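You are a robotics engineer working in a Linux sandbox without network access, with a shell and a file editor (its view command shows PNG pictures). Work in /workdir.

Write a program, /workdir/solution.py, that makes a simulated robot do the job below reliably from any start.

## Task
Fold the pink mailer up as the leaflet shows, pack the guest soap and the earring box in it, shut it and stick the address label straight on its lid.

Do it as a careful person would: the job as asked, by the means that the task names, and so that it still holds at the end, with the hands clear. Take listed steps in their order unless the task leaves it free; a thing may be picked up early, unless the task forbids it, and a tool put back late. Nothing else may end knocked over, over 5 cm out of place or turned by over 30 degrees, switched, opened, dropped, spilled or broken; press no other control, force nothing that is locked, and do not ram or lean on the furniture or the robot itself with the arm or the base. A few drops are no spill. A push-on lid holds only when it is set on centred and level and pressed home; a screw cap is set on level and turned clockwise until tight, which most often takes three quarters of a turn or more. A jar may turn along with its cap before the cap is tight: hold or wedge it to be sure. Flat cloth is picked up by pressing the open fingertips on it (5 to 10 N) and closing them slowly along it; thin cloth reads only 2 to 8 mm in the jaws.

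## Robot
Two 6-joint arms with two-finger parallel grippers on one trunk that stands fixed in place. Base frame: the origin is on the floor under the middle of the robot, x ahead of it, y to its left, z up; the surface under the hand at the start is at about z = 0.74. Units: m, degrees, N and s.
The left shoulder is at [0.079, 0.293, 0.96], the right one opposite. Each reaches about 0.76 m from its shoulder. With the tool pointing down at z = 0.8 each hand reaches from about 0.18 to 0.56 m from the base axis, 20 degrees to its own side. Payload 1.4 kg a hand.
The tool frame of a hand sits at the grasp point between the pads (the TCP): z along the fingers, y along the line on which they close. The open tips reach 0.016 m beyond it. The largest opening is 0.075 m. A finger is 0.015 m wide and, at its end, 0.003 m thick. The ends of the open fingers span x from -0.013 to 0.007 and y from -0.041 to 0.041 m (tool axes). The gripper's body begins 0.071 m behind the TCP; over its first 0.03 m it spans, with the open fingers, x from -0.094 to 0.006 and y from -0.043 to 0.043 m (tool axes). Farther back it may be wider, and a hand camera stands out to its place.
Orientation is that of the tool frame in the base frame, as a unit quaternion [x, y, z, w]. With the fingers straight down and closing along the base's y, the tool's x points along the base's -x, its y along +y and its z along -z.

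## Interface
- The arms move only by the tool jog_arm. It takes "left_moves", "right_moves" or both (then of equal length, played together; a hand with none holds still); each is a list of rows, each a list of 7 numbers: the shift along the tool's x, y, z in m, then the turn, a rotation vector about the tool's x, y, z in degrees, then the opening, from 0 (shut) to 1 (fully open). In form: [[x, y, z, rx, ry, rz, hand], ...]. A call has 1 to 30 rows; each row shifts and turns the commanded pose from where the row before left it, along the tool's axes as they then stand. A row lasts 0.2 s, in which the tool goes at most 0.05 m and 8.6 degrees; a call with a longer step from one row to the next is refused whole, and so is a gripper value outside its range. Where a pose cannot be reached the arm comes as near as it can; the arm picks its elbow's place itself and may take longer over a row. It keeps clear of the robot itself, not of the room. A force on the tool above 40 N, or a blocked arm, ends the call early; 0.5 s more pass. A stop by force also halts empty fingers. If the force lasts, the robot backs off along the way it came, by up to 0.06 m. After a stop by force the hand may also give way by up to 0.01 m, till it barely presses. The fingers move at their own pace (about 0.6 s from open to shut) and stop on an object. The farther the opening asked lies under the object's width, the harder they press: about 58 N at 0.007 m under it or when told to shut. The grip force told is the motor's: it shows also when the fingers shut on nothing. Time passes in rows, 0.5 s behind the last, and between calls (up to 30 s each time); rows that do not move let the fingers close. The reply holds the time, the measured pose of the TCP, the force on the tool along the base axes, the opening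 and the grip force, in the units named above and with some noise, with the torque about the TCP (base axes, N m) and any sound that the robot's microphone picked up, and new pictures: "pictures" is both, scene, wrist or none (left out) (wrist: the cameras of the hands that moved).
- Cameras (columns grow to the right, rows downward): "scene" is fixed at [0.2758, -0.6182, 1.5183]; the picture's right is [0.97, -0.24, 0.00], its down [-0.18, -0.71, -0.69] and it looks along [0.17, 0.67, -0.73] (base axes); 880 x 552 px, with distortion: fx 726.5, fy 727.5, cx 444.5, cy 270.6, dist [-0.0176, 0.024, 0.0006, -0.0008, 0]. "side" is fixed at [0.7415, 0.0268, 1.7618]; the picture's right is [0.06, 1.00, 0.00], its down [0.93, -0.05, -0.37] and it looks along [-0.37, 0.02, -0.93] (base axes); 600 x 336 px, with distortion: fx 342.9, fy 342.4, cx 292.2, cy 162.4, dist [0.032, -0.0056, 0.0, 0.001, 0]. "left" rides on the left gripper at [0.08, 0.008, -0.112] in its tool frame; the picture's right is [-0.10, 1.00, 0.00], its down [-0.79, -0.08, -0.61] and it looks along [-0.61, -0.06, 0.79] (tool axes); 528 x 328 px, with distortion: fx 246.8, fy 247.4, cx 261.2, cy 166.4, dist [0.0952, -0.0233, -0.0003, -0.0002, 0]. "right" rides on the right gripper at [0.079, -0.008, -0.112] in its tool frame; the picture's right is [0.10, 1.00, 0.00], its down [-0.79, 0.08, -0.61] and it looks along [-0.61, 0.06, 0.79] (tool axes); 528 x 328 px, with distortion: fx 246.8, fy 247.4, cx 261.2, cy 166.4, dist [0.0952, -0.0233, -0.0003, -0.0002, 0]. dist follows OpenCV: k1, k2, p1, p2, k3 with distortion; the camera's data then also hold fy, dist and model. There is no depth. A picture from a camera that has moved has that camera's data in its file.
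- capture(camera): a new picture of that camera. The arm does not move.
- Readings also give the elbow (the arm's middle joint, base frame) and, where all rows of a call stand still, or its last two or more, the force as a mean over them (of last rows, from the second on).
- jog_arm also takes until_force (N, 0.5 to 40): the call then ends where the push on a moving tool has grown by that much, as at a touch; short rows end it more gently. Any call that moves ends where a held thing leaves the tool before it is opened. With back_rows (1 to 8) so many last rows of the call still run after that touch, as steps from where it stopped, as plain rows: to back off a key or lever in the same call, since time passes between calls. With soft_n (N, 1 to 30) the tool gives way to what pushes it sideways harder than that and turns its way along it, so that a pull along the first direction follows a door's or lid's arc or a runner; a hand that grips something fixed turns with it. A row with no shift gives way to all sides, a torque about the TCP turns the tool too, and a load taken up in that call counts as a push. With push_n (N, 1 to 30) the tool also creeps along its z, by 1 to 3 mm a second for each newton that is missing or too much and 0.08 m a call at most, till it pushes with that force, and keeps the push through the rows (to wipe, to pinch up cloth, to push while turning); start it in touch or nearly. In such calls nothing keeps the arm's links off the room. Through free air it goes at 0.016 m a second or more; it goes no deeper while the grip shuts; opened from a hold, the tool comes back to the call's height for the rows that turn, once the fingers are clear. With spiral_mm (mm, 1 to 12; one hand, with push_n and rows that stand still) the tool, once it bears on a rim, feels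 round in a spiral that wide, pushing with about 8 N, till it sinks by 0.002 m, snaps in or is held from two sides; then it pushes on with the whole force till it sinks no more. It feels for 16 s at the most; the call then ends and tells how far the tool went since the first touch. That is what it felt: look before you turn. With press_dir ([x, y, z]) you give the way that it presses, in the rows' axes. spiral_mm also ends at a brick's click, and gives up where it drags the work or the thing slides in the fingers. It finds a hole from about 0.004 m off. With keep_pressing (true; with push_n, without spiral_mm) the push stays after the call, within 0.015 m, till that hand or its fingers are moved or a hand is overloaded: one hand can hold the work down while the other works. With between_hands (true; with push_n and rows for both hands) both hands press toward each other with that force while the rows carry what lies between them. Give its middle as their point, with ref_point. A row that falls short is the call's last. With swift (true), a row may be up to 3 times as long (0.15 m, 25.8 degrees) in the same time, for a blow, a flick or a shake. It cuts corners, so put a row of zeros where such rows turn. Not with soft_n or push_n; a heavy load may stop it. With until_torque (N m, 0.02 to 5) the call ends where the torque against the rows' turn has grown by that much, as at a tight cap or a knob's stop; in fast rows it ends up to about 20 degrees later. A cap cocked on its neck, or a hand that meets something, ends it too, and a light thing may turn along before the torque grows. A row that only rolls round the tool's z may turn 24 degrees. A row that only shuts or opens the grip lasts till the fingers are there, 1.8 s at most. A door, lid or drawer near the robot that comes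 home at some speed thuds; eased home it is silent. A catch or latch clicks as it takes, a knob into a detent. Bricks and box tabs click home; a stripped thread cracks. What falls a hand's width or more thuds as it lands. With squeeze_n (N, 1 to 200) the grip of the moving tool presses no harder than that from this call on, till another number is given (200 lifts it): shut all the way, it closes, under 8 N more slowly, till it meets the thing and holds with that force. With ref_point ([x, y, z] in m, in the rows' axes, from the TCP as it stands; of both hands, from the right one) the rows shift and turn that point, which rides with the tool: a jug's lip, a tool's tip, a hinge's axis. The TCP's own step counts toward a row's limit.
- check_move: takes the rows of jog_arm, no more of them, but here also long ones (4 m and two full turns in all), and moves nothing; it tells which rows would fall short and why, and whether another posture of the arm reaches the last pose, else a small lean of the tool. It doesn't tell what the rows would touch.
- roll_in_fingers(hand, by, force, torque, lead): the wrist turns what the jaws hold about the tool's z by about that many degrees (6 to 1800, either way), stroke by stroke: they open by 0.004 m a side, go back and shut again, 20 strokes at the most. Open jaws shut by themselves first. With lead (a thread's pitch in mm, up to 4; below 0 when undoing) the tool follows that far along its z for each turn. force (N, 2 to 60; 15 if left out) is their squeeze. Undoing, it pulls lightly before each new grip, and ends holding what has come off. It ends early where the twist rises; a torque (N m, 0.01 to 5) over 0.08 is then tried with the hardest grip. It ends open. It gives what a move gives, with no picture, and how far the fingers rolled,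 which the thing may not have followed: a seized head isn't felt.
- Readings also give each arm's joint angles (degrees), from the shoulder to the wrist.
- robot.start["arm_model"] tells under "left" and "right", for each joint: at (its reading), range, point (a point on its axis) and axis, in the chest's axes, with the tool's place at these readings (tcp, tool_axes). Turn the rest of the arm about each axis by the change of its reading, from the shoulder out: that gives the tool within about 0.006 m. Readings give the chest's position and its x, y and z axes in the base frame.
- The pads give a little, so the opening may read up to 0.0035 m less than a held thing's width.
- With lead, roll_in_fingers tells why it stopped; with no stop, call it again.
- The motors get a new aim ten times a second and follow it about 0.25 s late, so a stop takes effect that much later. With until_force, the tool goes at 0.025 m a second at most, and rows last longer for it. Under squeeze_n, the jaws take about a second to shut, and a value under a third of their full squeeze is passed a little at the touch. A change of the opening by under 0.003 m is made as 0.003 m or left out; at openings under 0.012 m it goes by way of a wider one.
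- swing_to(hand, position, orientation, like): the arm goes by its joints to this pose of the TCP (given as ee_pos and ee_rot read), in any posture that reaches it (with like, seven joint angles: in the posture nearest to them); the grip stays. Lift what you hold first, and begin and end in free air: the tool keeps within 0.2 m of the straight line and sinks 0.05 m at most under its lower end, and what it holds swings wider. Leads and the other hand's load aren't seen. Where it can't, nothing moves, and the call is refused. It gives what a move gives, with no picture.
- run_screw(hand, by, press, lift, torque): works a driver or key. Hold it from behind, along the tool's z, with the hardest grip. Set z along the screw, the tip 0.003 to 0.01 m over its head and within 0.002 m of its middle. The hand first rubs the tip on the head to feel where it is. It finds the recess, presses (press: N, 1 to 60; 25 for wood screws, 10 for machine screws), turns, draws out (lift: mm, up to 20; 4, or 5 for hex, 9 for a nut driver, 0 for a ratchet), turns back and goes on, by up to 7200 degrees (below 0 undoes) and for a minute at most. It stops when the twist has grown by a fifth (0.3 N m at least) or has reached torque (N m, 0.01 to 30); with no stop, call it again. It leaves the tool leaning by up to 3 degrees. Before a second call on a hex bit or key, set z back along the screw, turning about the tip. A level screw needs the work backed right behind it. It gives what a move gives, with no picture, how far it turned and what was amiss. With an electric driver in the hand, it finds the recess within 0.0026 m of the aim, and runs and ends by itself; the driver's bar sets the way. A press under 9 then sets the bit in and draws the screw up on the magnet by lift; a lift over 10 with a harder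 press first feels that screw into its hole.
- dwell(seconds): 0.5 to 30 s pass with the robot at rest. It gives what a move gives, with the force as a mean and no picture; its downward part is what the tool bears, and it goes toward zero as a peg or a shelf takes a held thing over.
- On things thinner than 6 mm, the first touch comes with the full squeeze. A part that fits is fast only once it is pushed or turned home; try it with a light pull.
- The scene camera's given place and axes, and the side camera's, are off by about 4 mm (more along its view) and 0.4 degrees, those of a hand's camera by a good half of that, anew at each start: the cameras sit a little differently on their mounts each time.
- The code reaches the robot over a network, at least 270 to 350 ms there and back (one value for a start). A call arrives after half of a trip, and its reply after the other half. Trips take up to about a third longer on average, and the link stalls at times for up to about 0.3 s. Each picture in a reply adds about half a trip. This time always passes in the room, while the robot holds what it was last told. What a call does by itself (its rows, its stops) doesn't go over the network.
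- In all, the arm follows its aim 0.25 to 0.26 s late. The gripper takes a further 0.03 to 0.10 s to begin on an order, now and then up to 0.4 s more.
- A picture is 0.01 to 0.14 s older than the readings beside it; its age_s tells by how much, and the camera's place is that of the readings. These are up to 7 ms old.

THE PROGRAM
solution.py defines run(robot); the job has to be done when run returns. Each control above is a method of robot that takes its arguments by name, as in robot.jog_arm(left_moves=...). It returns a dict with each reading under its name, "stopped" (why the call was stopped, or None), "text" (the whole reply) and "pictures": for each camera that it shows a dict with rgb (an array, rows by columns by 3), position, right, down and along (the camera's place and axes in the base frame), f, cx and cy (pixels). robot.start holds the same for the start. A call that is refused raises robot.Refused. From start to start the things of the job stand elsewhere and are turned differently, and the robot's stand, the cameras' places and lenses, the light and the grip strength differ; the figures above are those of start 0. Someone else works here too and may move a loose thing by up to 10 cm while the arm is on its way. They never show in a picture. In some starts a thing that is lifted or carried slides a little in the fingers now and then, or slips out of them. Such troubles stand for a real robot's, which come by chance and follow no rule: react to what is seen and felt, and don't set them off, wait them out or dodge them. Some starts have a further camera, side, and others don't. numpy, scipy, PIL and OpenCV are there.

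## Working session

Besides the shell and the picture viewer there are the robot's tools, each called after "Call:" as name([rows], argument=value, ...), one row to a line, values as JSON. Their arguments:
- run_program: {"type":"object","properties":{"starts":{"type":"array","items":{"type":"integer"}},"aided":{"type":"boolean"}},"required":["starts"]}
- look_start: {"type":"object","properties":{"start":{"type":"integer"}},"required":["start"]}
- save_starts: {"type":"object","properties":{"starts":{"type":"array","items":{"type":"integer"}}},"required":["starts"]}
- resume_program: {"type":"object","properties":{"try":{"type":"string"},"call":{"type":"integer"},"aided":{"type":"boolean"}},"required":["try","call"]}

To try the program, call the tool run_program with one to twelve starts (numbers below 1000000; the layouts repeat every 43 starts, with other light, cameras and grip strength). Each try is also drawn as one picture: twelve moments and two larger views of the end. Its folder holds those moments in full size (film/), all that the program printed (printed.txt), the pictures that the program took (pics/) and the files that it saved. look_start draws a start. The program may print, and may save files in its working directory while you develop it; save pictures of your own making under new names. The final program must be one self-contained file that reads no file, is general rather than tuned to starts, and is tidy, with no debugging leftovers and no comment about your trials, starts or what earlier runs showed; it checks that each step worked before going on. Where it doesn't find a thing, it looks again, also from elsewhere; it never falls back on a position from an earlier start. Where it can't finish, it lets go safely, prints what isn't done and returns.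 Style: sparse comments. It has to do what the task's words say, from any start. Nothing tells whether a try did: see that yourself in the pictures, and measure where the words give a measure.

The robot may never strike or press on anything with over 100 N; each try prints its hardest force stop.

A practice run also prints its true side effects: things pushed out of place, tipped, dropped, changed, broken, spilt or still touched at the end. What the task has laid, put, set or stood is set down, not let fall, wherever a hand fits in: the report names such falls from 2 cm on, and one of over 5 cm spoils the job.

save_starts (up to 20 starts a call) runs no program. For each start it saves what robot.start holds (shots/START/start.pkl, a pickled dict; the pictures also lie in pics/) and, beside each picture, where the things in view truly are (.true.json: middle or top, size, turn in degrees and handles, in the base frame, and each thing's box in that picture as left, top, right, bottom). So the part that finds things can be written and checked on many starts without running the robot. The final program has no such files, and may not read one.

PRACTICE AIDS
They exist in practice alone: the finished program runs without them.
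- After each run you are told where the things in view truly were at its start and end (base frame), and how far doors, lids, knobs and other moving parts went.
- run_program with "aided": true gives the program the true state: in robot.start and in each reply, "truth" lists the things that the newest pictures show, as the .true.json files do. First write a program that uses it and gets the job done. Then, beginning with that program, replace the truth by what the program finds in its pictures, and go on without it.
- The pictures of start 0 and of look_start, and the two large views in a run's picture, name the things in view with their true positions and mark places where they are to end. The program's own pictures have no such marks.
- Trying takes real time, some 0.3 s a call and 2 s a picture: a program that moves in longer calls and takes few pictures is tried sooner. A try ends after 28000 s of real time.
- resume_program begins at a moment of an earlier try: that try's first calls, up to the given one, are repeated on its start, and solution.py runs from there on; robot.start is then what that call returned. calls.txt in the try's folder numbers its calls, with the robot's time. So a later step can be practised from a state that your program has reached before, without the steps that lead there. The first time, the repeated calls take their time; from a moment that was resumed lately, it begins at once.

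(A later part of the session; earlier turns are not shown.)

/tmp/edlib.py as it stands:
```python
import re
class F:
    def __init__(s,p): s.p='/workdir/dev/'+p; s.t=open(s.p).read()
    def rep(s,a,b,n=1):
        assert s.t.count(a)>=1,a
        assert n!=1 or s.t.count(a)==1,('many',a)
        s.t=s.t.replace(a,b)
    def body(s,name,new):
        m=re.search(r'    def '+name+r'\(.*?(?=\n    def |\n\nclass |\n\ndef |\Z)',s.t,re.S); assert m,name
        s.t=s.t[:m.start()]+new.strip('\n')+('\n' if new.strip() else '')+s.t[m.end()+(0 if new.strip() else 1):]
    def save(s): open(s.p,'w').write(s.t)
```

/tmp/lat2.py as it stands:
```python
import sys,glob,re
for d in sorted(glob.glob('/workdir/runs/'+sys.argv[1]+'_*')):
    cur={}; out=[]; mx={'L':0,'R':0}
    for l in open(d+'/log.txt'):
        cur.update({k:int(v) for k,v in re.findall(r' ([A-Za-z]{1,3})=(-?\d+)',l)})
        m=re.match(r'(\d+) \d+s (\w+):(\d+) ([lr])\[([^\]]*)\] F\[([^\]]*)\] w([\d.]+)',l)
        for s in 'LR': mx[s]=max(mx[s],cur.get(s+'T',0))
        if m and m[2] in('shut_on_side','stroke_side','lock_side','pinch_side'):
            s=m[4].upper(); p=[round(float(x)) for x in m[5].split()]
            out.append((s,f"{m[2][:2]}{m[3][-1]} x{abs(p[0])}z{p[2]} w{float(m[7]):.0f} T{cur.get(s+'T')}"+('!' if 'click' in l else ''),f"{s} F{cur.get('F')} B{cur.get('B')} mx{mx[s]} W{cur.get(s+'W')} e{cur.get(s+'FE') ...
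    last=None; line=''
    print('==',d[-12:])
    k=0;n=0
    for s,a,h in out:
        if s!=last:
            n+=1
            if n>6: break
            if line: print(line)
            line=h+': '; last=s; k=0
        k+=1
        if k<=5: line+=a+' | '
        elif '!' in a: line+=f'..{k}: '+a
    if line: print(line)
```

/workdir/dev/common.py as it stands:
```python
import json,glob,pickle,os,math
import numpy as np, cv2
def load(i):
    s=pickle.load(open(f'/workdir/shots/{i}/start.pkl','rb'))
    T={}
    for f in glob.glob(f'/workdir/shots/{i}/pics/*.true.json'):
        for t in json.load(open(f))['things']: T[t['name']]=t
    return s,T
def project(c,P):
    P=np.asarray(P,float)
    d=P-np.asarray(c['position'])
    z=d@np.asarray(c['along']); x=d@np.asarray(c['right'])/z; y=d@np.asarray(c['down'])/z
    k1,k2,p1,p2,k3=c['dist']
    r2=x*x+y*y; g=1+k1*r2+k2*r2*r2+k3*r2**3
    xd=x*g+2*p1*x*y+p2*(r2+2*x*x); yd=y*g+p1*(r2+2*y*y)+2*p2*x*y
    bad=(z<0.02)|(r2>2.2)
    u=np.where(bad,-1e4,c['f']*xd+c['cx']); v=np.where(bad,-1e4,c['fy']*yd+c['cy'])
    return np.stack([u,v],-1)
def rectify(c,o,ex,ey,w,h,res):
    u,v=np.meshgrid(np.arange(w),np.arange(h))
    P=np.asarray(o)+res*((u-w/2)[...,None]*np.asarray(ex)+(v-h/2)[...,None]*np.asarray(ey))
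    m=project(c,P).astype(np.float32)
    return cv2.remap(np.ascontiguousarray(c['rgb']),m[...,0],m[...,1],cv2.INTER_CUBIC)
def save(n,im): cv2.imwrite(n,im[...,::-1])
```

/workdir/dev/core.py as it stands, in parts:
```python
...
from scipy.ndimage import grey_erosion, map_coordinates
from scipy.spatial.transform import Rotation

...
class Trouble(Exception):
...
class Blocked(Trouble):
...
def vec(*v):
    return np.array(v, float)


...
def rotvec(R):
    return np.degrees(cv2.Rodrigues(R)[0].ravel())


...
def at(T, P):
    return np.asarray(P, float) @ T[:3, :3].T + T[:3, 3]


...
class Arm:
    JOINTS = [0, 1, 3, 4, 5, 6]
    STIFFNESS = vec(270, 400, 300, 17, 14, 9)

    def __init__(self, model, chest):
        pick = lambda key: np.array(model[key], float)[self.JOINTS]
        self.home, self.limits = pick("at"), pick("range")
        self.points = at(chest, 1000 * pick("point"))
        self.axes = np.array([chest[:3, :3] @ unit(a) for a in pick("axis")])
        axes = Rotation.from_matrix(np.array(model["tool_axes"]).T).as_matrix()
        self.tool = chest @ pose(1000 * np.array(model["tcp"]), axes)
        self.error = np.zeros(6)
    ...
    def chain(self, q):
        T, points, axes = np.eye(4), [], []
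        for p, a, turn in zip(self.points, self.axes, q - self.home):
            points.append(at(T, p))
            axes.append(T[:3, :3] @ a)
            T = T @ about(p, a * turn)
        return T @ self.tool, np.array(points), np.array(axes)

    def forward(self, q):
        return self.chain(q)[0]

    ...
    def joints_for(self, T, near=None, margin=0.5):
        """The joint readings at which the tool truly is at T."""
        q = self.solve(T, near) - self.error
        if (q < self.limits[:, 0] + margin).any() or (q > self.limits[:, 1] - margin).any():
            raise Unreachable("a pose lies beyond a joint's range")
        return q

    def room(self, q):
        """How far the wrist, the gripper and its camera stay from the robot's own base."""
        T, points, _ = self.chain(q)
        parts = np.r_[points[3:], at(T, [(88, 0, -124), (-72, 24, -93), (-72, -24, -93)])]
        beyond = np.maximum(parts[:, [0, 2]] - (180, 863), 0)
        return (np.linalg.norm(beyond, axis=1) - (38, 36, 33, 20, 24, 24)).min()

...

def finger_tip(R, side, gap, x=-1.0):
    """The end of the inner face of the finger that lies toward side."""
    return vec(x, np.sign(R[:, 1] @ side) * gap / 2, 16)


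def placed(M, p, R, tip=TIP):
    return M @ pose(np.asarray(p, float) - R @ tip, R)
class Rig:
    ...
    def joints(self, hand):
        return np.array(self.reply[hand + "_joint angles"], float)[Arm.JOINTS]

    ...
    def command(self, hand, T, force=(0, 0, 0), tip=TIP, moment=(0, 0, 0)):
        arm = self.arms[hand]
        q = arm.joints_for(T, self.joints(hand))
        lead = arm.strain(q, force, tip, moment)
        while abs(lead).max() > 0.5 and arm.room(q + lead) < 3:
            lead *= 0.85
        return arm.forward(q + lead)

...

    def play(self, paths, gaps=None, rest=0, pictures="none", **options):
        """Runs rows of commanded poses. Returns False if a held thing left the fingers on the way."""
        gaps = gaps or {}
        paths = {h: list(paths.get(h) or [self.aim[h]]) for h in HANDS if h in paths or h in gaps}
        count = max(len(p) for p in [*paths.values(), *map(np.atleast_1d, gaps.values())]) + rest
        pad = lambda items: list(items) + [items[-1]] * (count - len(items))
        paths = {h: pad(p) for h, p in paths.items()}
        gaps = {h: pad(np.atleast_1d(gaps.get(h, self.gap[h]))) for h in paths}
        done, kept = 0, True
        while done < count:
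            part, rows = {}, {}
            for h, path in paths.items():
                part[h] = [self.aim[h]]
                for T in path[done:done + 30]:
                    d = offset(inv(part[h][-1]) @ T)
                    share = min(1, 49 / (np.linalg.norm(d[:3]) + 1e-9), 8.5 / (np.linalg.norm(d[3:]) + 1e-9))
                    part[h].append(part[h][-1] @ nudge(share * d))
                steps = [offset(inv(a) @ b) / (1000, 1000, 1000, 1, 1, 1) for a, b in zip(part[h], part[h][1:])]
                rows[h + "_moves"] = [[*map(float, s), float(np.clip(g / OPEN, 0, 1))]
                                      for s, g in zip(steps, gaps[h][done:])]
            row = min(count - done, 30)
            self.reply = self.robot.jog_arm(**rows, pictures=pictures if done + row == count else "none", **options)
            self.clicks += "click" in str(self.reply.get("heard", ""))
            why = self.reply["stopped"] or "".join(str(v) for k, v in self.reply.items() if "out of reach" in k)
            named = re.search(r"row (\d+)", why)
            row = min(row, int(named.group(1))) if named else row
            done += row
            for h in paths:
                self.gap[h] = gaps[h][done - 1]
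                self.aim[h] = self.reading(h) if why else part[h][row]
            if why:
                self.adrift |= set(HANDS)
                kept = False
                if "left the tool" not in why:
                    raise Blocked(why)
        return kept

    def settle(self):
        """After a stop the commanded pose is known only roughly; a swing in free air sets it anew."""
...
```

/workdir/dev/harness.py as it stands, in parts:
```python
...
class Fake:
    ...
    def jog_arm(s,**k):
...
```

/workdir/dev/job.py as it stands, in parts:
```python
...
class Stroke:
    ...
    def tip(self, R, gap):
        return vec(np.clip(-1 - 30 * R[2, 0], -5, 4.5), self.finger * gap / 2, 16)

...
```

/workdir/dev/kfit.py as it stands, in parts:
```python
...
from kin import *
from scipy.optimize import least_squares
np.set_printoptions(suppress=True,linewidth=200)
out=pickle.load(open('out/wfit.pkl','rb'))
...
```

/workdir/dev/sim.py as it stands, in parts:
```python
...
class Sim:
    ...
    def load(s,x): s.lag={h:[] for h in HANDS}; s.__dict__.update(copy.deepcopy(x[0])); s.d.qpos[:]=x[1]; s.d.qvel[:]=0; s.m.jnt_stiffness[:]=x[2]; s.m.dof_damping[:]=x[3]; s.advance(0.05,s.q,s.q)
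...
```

```bash
cd /workdir && cp dev/job.py dev/job_ctx21a.py && cp dev/core.py dev/core_ctx21a.py && grep -nE "shut_on_side|stroke_side|relock|let_go|roll_side|first_side|TROUBLE|astride" runs/057_start176/log.txt | cut -c1-190 | head -48; python3 /tmp/lat2.py 057 2>&1 | cut -c1-200 | head -30
```

```text
134:94 331s roll_side:557 l[-193.4   17.2   58.1] F[-1  0  3] w0.0 M(-1,-2,1) B=87 LI=1 LT=1 LW=35 L=-3 RBE=89 RFE=84 RI=1 RT=1 RW=34 RWg=0
135:95 335s roll_side:561 l[-81.7  20.4  61.7] F[-2 -2  5] w69.5 M(-1,-2,1) LBE=90 LFE=93 LI=13 LT=58 LW=90 LWg=0 RBE=89 RFE=84 RT=1 RW=34 RWg=0
136:96 339s roll_side:564 l[-79.4  26.7  33. ] F[-2 -1  4] w33.6 M(0,-1,1) LBE=90 LFE=92 LI=45 LT=99 LW=90 RBE=90 RFE=84 RI=1 RT=1 RW=34 RWg=0
140:99 345s shut_on_side:587 l[-88.6  22.3  28.4] F[-4 -2 12] w16.3 M(-1,-2,1) LBE=90 LFE=91 LI=90 LT=78 LW=90 RBE=90 RFE=84 RI=1 RT=1 RW=34 RWg=0
141:100 347s stroke_side:593 l[-88.5  24.4  30.6] F[-2 -1  2] w16.1 M(-1,-2,1) LBE=90 LFE=91 LI=92 LT=77 LW=90 RBE=90 RFE=84 RI=1 RT=1 RW=34 RWg=0
142:101 350s stroke_side:597 l[-90.6  23.3  25.8] F[-2 -3 16] w16.3 M(-1,-2,1) LBE=90 LFE=91 LI=93 LT=76 LW=90 RBE=90 RFE=84 RI=1 RT=1 RW=34 RWg=0
143:102 352s stroke_side:597 l[-90.2  22.8  20.7] F[-2 -3 18] w16.7 M(-1,-2,1) LBE=90 LFE=91 LI=95 LT=75 LW=90 RBE=90 RFE=84 RI=1 RT=1 RW=34 RWg=0
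144:103 354s stroke_side:599 l[-93.1  25.2  22. ] F[ 1 -2  9] w8.4 M(0,-2,1,t1) LBE=90 LFE=90 LI=111 LT=69 LW=90 RBE=90 RFE=84 RI=1 RT=1 RW=34 RWg=0
145:104 356s first_side:627 r[88.9 33.3 39.6] F[ 1 -2 13] w2.1 M(0,-2,1,t1) LBE=90 LFE=90 LI=111 LT=69 LW=90 RBE=90 RFE=84 RI=1 RT=1 RW=34 RWg=0
146:105 359s relock_side:612 l[-85.7  18.8  24. ] F[1 4 1] w21.3 M(1,-3,2) LBE=89 LFE=89 LI=94 LT=73 LW=89 RBE=91 RFE=84 RI=1 RT=1 RW=34 RWg=0
147:106 362s shut_on_side:587 l[-90.   16.4  22.6] F[1 3 1] w8.7 M(2,-3,2) LBE=90 LFE=90 LI=112 LT=68 LW=90 RBE=91 RFE=84 RI=1 RT=1 RW=33 RWg=0
148:107 364s stroke_side:593 l[-90.8  18.7  25. ] F[ 2  2 -5] w8.7 M(2,-3,2) LBE=90 LFE=90 LI=112 LT=68 LW=90 RBE=91 RFE=84 RI=1 RT=1 RW=33 RWg=0
149:108 366s stroke_side:597 l[-92.   16.7  21. ] F[ 0 -3 19] w8.7 M(2,-3,2) LBE=90 LFE=90 LI=112 LT=68 LW=90 RBE=91 RFE=84 RI=1 RT=1 RW=33 RWg=0
150:109 368s stroke_side:597 l[-94.1  14.8  16.5] F[-1 -6 26] w8.6 M(2,-3,2) LBE=90 LFE=90 LI=110 LT=70 LW=90 RBE=91 RFE=84 RI=1 RT=1 RW=33 RWg=0
151:110 370s stroke_side:599 l[-93.3  17.4  20.8] F[ 1 -6 13] w8.7 M(2,-3,2) LBE=90 LFE=90 LI=110 LT=70 LW=90 RBE=91 RFE=84 RI=1 RT=1 RW=33 RWg=0
152:111 374s let_go:617 r[ 87.8  18.8 112.9] F[-1  0 -2] w30.0 M(2,-3,2) B=81 LBE=90 LFE=90 LI=109 LT=71 LW=90 LWg=0 RBE=91 RFE=84 RT=1 RWg=0
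156:114 379s roll_side:557 r[194.7  18.3  49.6] F[ 1 -3  4] w0.0 M(5,-4,0) B=81 F=87 LBE=90 LFE=90 LI=109 LT=71 LW=90 LWg=0 RI=1 RT=1 RW=34
157:115 383s roll_side:561 r[80.  21.4 61. ] F[ 2 -1  4] w69.7 M(5,-4,0) LBE=90 LFE=90 LI=110 LT=70 LW=90 RBE=91 RFE=90 RI=13 RT=59 RW=90 RWg=0
158:116 387s roll_side:564 r[77.9 28.3 30.9] F[1 1 3] w35.0 M(4,-4,-1) B=82 LBE=90 LFE=90 LI=109 LT=71 LW=90 RBE=90 RFE=90 RI=71 RT=76 RW=90
162:119 394s shut_on_side:587 r[89.4 20.1 22.8] F[0 1 5] w8.4 M(3,-4,0) LBE=90 LFE=90 LI=109 LT=71 LW=90 RBE=90 RFE=90 RI=112 RT=68 RW=90 RWg=0
163:120 396s stroke_side:593 r[89.3 21.3 24.6] F[-2  2  0] w8.9 M(3,-4,0) LBE=90 LFE=90 LI=109 LT=71 LW=90 RBE=90 RFE=90 RI=112 RT=68 RW=90 RWg=0
164:121 398s stroke_side:597 r[89.9 20.1 20.7] F[ 1 -1 16] w8.9 M(3,-4,0) LBE=90 LFE=90 LI=109 LT=71 LW=90 RBE=90 RFE=90 RI=112 RT=68 RW=90 RWg=0
165:122 400s stroke_side:597 r[90.3 18.9 14.1] F[ 2  1 13] w9.1 M(3,-4,0) LBE=90 LFE=90 LI=109 LT=71 LW=90 LWg=0 RBE=90 RFE=90 RI=110 RT=70 RW=90
166:123 403s stroke_side:599 r[89.  20.3 15.4] F[ 2 -2  7] w8.4 M(3,-4,0) LBE=90 LFE=90 LI=109 LT=71 LW=90 LWg=0 RBE=90 RFE=90 RI=110 RT=70 RW=90
167:124 406s relock_side:612 r[83.7 20.4 24.4] F[-1  1 -3] w21.1 M(3,-4,0) B=81 LBE=90 LFE=90 LI=109 LT=71 LW=90 RBE=89 RFE=89 RI=102 RT=64 RW=89
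168:125 409s shut_on_side:587 r[88.8 17.6 22.5] F[-3  6  4] w8.4 M(3,-4,0) LBE=90 LFE=90 LI=109 LT=71 LW=90 LWg=0 RBE=90 RFE=90 RI=112 RT=68 RW=90
169:126 411s stroke_side:593 r[88.5 18.8 24.5] F[ 4 -1  0] w8.9 M(3,-4,-1) LBE=90 LFE=90 LI=109 LT=72 LW=90 LWg=0 RBE=90 RFE=90 RI=112 RT=68 RW=90
170:127 413s stroke_side:597 r[90.2 18.2 19.6] F[ 1 -3 14] w9.1 M(3,-4,-1) LBE=90 LFE=90 LI=109 LT=71 LW=90 LWg=0 RBE=90 RFE=90 RI=111 RT=69 RW=90
171:128 415s stroke_side:597 r[89.7 16.8 11.8] F[ 2 -2 13] w9.1 M(3,-4,-1) LBE=90 LFE=90 LI=109 LT=71 LW=90 LWg=0 RBE=90 RFE=90 RI=110 RT=70 RW=90
172:129 417s stroke_side:599 r[89.2 17.8 13.1] F[ 1  1 13] w8.4 M(3,-4,-1) LBE=90 LFE=90 LI=109 LT=71 LW=90 LWg=0 RBE=90 RFE=90 RI=110 RT=70 RW=90
173:130 420s relock_side:612 l[-87.8  15.6  23. ] F[-1  1 -4] w21.3 M(2,-4,0) B=81 LBE=90 LFE=90 LI=109 LT=70 LW=90 RBE=90 RFE=90 RI=110 RT=70 RW=90
174:131 423s shut_on_side:587 l[-89.8  13.8  21.4] F[0 2 2] w8.4 M(2,-4,0) B=81 LBE=90 LFE=90 LI=111 LT=69 LW=90 RBE=90 RFE=90 RI=110 RT=70 RW=90
175:132 425s stroke_side:593 l[-90.5  15.8  23.1] F[0 0 1] w8.9 M(2,-5,0) B=81 LBE=90 LFE=90 LI=111 LT=69 LW=90 RBE=90 RFE=90 RI=110 RT=70 RW=90
176:133 428s stroke_side:597 l[-91.2  13.9  19.5] F[-1 -4 15] w9.1 M(2,-5,0) B=81 LBE=90 LFE=90 LI=106 LT=74 LW=90 RBE=90 RFE=90 RI=110 RT=70 RW=90
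177:134 430s stroke_side:597 l[-92.1  13.6  12.1] F[-1 -1 13] w9.1 M(2,-5,0) B=81 LBE=90 LFE=90 LI=104 LT=76 LW=90 RBE=90 RFE=90 RI=110 RT=70 RW=90
178:135 432s stroke_side:599 l[-91.9  13.5  12.6] F[ 5  6 11] w8.4 M(2,-5,0) B=82 LBE=89 LFE=89 LI=104 LT=76 LW=90 RBE=90 RFE=90 RI=110 RT=70 RW=90
179:136 436s relock_side:612 r[84.  19.2 34.2] F[ 0  1 -3] w20.5 M(2,-5,0) LBE=89 LFE=89 LI=104 LT=77 LW=90 RBE=89 RFE=89 RI=102 RT=62 RW=89 RWg=0
180:137 439s shut_on_side:587 r[88.7 17.8 33.8] F[-2  2  1] w8.6 M(2,-6,-1) LBE=89 LFE=89 LI=104 LT=77 LW=90 RBE=90 RFE=90 RI=113 RT=67 RW=90 RWg=0
181:138 441s stroke_side:593 r[89.4 18.7 34.2] F[-2  2  1] w8.6 M(2,-6,-1) LBE=89 LFE=89 LI=104 LT=77 LW=90 RBE=90 RFE=90 RI=113 RT=67 RW=90 RWg=0
182:139 444s stroke_side:597 r[89.3 17.8 28.6] F[ 1  0 16] w11.8 M(1,-4,0) LBE=89 LFE=89 LI=104 LT=76 LW=90 RBE=90 RFE=90 RI=108 RT=72 RW=90 RWg=0
183:140 446s stroke_side:597 r[89.7 17.2 23. ] F[ 1 -1 19] w12.2 M(1,-4,0) LBE=89 LFE=89 LI=104 LT=77 LW=90 RBE=90 RFE=90 RI=108 RT=73 RW=90 RWg=0
184:141 448s stroke_side:599 r[88.4 20.4 25.5] F[ 1 -1  8] w8.4 M(1,-4,0) LBE=89 LFE=89 LI=104 LT=77 LW=90 RBE=90 RFE=90 RI=116 RT=64 RW=90 RWg=0
185:142 451s relock_side:612 l[-88.   16.4  35.4] F[-1  2 -3] w20.7 M(1,-4,0) LBE=90 LFE=89 LI=102 LT=77 LW=90 LWg=0 RBE=90 RFE=90 RI=116 RT=64 RW=90
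186:143 455s shut_on_side:587 l[-92.   16.1  35.3] F[2 3 0] w9.3 M(1,-4,0) LBE=90 LFE=90 LI=103 LT=78 LW=90 LWg=0 RBE=90 RFE=90 RI=116 RT=64 RW=90
187:144 457s stroke_side:593 l[-92.3  17.   35.8] F[3 4 0] w9.3 M(1,-4,0) LBE=90 LFE=90 LI=103 LT=77 LW=90 LWg=0 RBE=90 RFE=90 RI=116 RT=64 RW=90
188:145 459s stroke_side:597 l[-93.2  14.4  29.6] F[-1 -1 16] w11.8 M(1,-4,0) LBE=90 LFE=90 LI=102 LT=79 LW=90 LWg=0 RBE=90 RFE=90 RI=116 RT=64 RW=90
189:146 462s stroke_side:597 l[-94.3  14.6  23.5] F[-2 -2 19] w12.2 M(1,-4,0) LBE=90 LFE=90 LI=101 LT=79 LW=90 RBE=90 RFE=90 RI=116 RT=64 RW=90 RWg=0
190:147 464s stroke_side:599 l[-93.6  17.   24.9] F[5 2 7] w8.6 M(1,-4,0) LBE=89 LFE=89 LI=103 LT=78 LW=90 RBE=90 RFE=90 RI=116 RT=64 RW=90 RWg=0 !! heard: click
== 057_start170
L F88 B85 mx96 W90 e90/90: sh7 x89z27 w8 T68 | st3 x88z29 w9 T68 | st7 x88z24 w9 T82! | st7 x90z17 w9 T82 | st9 x90z18 w8 T82 | 
R F88 B86 mx98 W90 e90/90: sh7 x90z28 w8 T69 | st3 x89z30 w9 T70 | st7 x90z24 w9 T81! | st7 x90z17 w10 T82 | st9 x90z18 w8 T82 | 
== 057_start171
L F87 B88 mx99 W90 e90/90: sh7 x90z29 w8 T70 | st3 x90z31 w9 T70 | st7 x90z26 w9 T81! | st7 x90z18 w9 T81 | st9 x92z20 w8 T82 | 
R F88 B89 mx99 W90 e90/90: sh7 x85z26 w16 T77 | st3 x86z28 w16 T77 | st7 x87z22 w16 T76 | st7 x88z17 w16 T75 | st9 x89z18 w8 T70 | ..8: st7 x90z17 w9 T80!
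== 057_start172
L F88 B86 mx99 W90 e90/90: sh7 x90z27 w8 T70 | st3 x89z29 w9 T71 | st7 x91z24 w9 T80! | st7 x90z16 w9 T81 | st9 x91z17 w8 T81 | 
R F88 B87 mx99 W90 e90/90: sh7 x90z27 w8 T70 | st3 x89z28 w9 T70 | st7 x92z23 w9 T81! | st7 x92z16 w10 T82 | st9 x92z17 w8 T82 | 
== 057_start176
L F88 B87 mx99 W90 e91/90: sh7 x89z28 w16 T78 | st3 x88z31 w16 T77 | st7 x91z26 w16 T76 | st7 x90z21 w17 T75 | st9 x93z22 w8 T69 | 
R F87 B82 mx76 W90 e90/90: sh7 x89z23 w8 T68 | st3 x89z25 w9 T68 | st7 x90z21 w9 T68 | st7 x90z14 w9 T70 | st9 x89z15 w8 T70 | 
L F87 B81 mx99 W90 e90/90: sh7 x90z21 w8 T69 | st3 x90z23 w9 T69 | st7 x91z20 w9 T74 | st7 x92z12 w9 T76 | st9 x92z13 w8 T76 | 
R F87 B82 mx76 W90 e90/90: sh7 x89z34 w9 T67 | st3 x89z34 w9 T67 | st7 x89z29 w12 T72 | st7 x90z23 w12 T73 | st9 x88z26 w8 T64 | 
L F87 B82 mx99 W90 e90/90: sh7 x92z35 w9 T78 | st3 x92z36 w9 T77 | st7 x93z30 w12 T79 | st7 x94z24 w12 T79 | st9 x94z25 w9 T78! | 
R F87 B82 mx76 W90 e90/90: sh7 x88z23 w8 T66 | st3 x88z25 w9 T66 | st7 x88z20 w9 T67 | st7 x89z13 w9 T68 | st9 x86z14 w8 T69 | 
== 057_start177
L F88 B85 mx94 W90 e90/90: sh7 x89z27 w8 T68 | st3 x88z29 w9 T69 | st7 x88z25 w9 T81! | st7 x89z18 w9 T82 | st9 x88z20 w8 T82 | 
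R F88 B86 mx99 W90 e90/90: sh7 x89z27 w8 T69 | st3 x89z28 w9 T70 | st7 x89z24 w9 T81! | st7 x90z17 w9 T82 | st9 x89z18 w8 T82 | 
== 057_start178
L F90 B84 mx92 W90 e90/90: sh7 x89z27 w8 T70 | st3 x88z29 w9 T70 | st7 x90z24 w9 T80! | st7 x91z16 w9 T81 | st9 x91z18 w8 T81 | 
R F90 B86 mx98 W90 e90/90: sh7 x88z29 w9 T70 | st3 x87z31 w9 T70 | st7 x88z26 w9 T82! | st7 x89z18 w10 T82 | st9 x88z19 w9 T83 | 
== 057_start179
L F87 B83 mx90 W90 e90/90: sh7 x89z29 w8 T70 | st3 x88z31 w9 T70 | st7 x90z25 w9 T80! | st7 x90z19 w9 T80 | st9 x90z21 w8 T81 | 
R F88 B86 mx99 W90 e90/90: sh7 x86z27 w8 T69 | st3 x86z30 w9 T70 | st7 x87z24 w9 T81! | st7 x87z17 w9 T81 | st9 x87z19 w9 T81 | 
== 057_start182
L F88 B86 mx99 W89 e90/90: sh7 x87z31 w17 T86 | st3 x87z32 w17 T84 | st7 x89z29 w17 T82 | st7 x89z23 w18 T81 | st9 x92z25 w8 T76 | ..6: sh7 x90z24 w9 T80!
R F88 B86 mx99 W90 e92/90: sh7 x85z28 w16 T76 | st3 x85z30 w16 T75 | st7 x86z25 w16 T74 | st7 x86z18 w16 T73 | st9 x89z19 w9 T70 | ..9: st7 x90z13 w9 T81!
```

```bash
cd /workdir; for r in 055 056; do python3 /tmp/lat2.py $r 2>&1 | cut -c1-175 | grep -vE "st7 x[0-9]+z[0-9]+ w9 T8[0-9]! \| st7|^==" ; done | head -24
```

```text
L F93 B87 mx90 W90 e90/90: sh5 x88z26 w8 T69 | st4 x89z28 w9 T69 | st8 x89z23 w9 T81! | st8 x89z16 w9 T81 | st0 x87z17 w8 T81 | 
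R F91 B90 mx99 W90 e90/90: sh5 x86z27 w8 T70 | st4 x86z30 w9 T70 | st8 x86z23 w9 T81! | st8 x86z17 w9 T81 | st0 x85z19 w8 T81 | 
L F93 B87 mx85 W90 e90/90: sh5 x90z26 w8 T69 | st4 x90z28 w9 T69 | st8 x90z23 w9 T80! | st8 x91z17 w9 T80 | st0 x91z19 w8 T80 | 
R F91 B91 mx99 W90 e92/90: sh5 x84z28 w17 T80 | st4 x84z30 w17 T80 | st8 x86z26 w17 T79 | st8 x86z19 w18 T77 | st0 x88z20 w8 T71 | ..9: st8 x92z24 w12 T80!
L F92 B87 mx88 W90 e90/90: sh5 x91z27 w8 T69 | st4 x90z28 w9 T69 | st8 x92z23 w9 T81! | st8 x92z16 w9 T81 | st0 x93z17 w8 T81 | 
R F91 B90 mx99 W90 e93/90: sh5 x82z30 w16 T79 | st4 x83z32 w16 T79 | st8 x84z28 w16 T78 | st8 x85z21 w17 T77 | st0 x85z23 w8 T70 | ..8: st8 x89z32 w12 T80!
L F93 B86 mx88 W90 e90/90: sh5 x87z26 w8 T69 | st4 x87z27 w9 T69 | st8 x88z23 w9 T80! | st8 x89z15 w9 T80 | st0 x88z16 w9 T80 | 
R F91 B90 mx99 W90 e90/90: sh5 x87z27 w9 T69 | st4 x87z29 w9 T69 | st8 x89z23 w9 T81! | st8 x90z17 w9 T81 | st0 x88z18 w9 T82 | 
L F91 B88 mx99 W90 e90/90: sh5 x87z25 w8 T70 | st4 x87z27 w9 T70 | st8 x87z22 w9 T72 | st8 x87z14 w9 T74 | st0 x85z16 w8 T75 | ..8: st8 x86z25 w11 T81!
L F93 B87 mx82 W90 e90/90: sh5 x90z24 w8 T71 | st4 x90z25 w9 T71 | st8 x90z21 w9 T72 | st8 x90z14 w9 T80! | st0 x90z16 w9 T80 | 
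R F91 B89 mx99 W90 e90/90: sh5 x87z26 w8 T69 | st4 x88z29 w9 T69 | st8 x87z24 w9 T78 | st8 x89z16 w9 T81! | st0 x89z18 w9 T81 | 
L F93 B87 mx94 W90 e90/90: sh5 x89z27 w8 T69 | st4 x89z29 w9 T69 | st8 x89z23 w9 T70 | st8 x89z15 w9 T72 | st0 x88z17 w8 T73 | ..15: st0 x89z26 w8 T80!
R F91 B90 mx99 W90 e90/90: sh5 x87z27 w8 T68 | st4 x87z29 w9 T68 | st8 x88z23 w9 T81! | st8 x88z16 w9 T81 | st0 x86z17 w8 T81 | 
L F77 B88 mx66 W90 e90/90: sh4 x89z29 w8 T61 | st0 x88z31 w9 T61 | st4 x90z27 w9 T61 | st4 x90z21 w9 T61 | st6 x91z23 w8 T61 | 
R F79 B91 mx72 W90 e90/90: sh4 x89z26 w8 T66 | st0 x88z28 w9 T66 | st4 x91z24 w9 T66 | st4 x91z18 w9 T66 | st6 x91z19 w8 T66 | 
L F79 B91 mx66 W90 e90/90: sh4 x89z25 w8 T58 | st0 x90z26 w8 T58 | st4 x90z23 w9 T60 | st4 x90z17 w9 T62 | st6 x89z18 w8 T62 | 
L F80 B88 mx78 W90 e90/90: sh4 x88z26 w8 T68 | st0 x89z28 w9 T68 | st4 x88z23 w9 T68 | st4 x88z16 w9 T69 | st6 x87z17 w8 T69 | 
R F81 B81 mx80 W90 e90/90: sh4 x88z26 w8 T68 | st0 x88z28 w9 T68 | st4 x88z25 w9 T71 | st4 x89z17 w9 T71 | st6 x88z18 w8 T72 | 
L F81 B81 mx78 W90 e90/90: sh4 x89z29 w8 T68 | st0 x88z30 w9 T68 | st4 x89z23 w9 T72 | st4 x88z17 w9 T72 | st6 x88z19 w8 T72 | 
L F89 B89 mx99 W90 e90/90: sh4 x86z27 w17 T80 | st0 x85z29 w17 T78 | st4 x88z24 w17 T78 | st4 x88z18 w18 T77 | st6 x90z19 w8 T70 | 
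R F88 B82 mx85 W90 e90/90: sh4 x92z26 w8 T69 | st0 x91z28 w9 T69 | st4 x92z22 w9 T79 | st4 x92z15 w9 T80! | st6 x93z17 w8 T80 | 
L F88 B82 mx99 W90 e90/90: sh4 x89z23 w8 T79 | st0 x90z25 w9 T79 | st4 x90z19 w9 T82! | st4 x91z13 w9 T82 | st6 x90z15 w8 T82 | 
L F93 B88 mx84 W90 e90/90: sh4 x89z25 w8 T69 | st0 x90z26 w9 T69 | st4 x89z21 w9 T70 | st4 x90z16 w9 T72 | st6 x89z17 w8 T73 | 
R F91 B82 mx86 W90 e90/90: sh4 x90z28 w8 T69 | st0 x89z30 w9 T69 | st4 x90z25 w9 T80! | st4 x92z17 w9 T80 | st6 x91z18 w9 T80 | 
```

```bash
cd /workdir && cat > /tmp/e21.py <<'EOF'
import sys; sys.path.insert(0,'/tmp')
from edlib import F
c=F('core.py')
c.rep("from scipy.spatial.transform import Rotation","from scipy.optimize import least_squares\nfrom scipy.spatial.transform import Rotation")
c.rep('''    def room(self, q):''','''    def joints_near(self, T, near, tip):
        """As joints_for, but where that fails the tool may turn a little about its tip."""
        def miss(q):
            C = self.forward(q + self.error)
            return np.r_[at(C, tip) - at(T, tip), 0.3 * rotvec(C[:3, :3] @ T[:3, :3].T)]

        try:
            return self.joints_for(T, near)
        except Unreachable:
            low, high = (self.limits + (1, -1)).T
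            low[2] = max(low[2], self.STRETCHED)
            fit = least_squares(miss, np.clip(near, low, high), bounds=(low, high), max_nfev=25)
            if np.linalg.norm(fit.fun) > 4.5:
                raise
            return fit.x

    def room(self, q):''')
c.rep("    JOINTS = [0, 1, 3, 4, 5, 6]\n","    JOINTS = [0, 1, 3, 4, 5, 6]\n    STRETCHED = 0\n")
c.rep("q = arm.joints_for(T, self.joints(hand))\n        lead","q = arm.joints_near(T, self.joints(hand), tip)\n        lead")
c.rep('''    def play(self, paths, gaps=None, rest=0, pictures="none", **options):
        """Runs rows of commanded poses. Returns False if a held thing left the fingers on the way."""''','''    def play(self, paths, gaps=None, rest=0, pictures="none", load=None, **options):
        """Runs rows of commanded poses. With a load named, they end where it leaves the fingers."""''')
c.rep("done, kept = 0, True","done = 0")
c.rep('''            self.reply = self.robot.jog_arm(**rows, pictures=pictures if done + row == count else "none", **options)
''','''            try:
                self.reply = self.robot.jog_arm(**rows, pictures=pictures if done + row == count else "none", **options)
            except self.robot.Refused as refusal:
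                raise Blocked(str(refusal))
''')
c.rep('''                kept = False
                if "left the tool" not in why:
                    raise Blocked(why)
        return kept
''','''                if "left the tool" not in why:
                    raise Blocked(why)
                if load:
                    raise Trouble(f"the {load} slipped out of the fingers")
''')
c.body('move','')
c.rep('''def finger_tip(R, side, gap, x=-1.0):
    """The end of the inner face of the finger that lies toward side."""
    return vec(x, np.sign(R[:, 1] @ side) * gap / 2, 16)


''','')
c.save()
EOF
python3 /tmp/e21.py && python3 - <<'EOF'
import sys; sys.path.insert(0,'/workdir/dev')
from first import *
st,T=common.load(0); rig=Rig(Fake(0)); a=rig.arms['left']; print(a.limits.T)
for q3 in (5,20,40,80,120,148,165):
    q=vec(0,35,q3,50,90,0); _,P,_=a.chain(q); print(q3,np.linalg.norm(P[3]-P[1]))
EOF
grep -n "finger_tip\|\.move(" dev/job.py dev/first.py dev/harness.py
```

```text
[[-148.  -88.    2.  -88.    2. -118.]
 [ 173.  118.  175.   88.  178.  118.]]
5 514.7606586486661
20 515.5087321671567
40 502.8120041417129
80 432.46298302387055
120 310.0113607796831
148 201.05497341029326
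165 128.75469028382687
```

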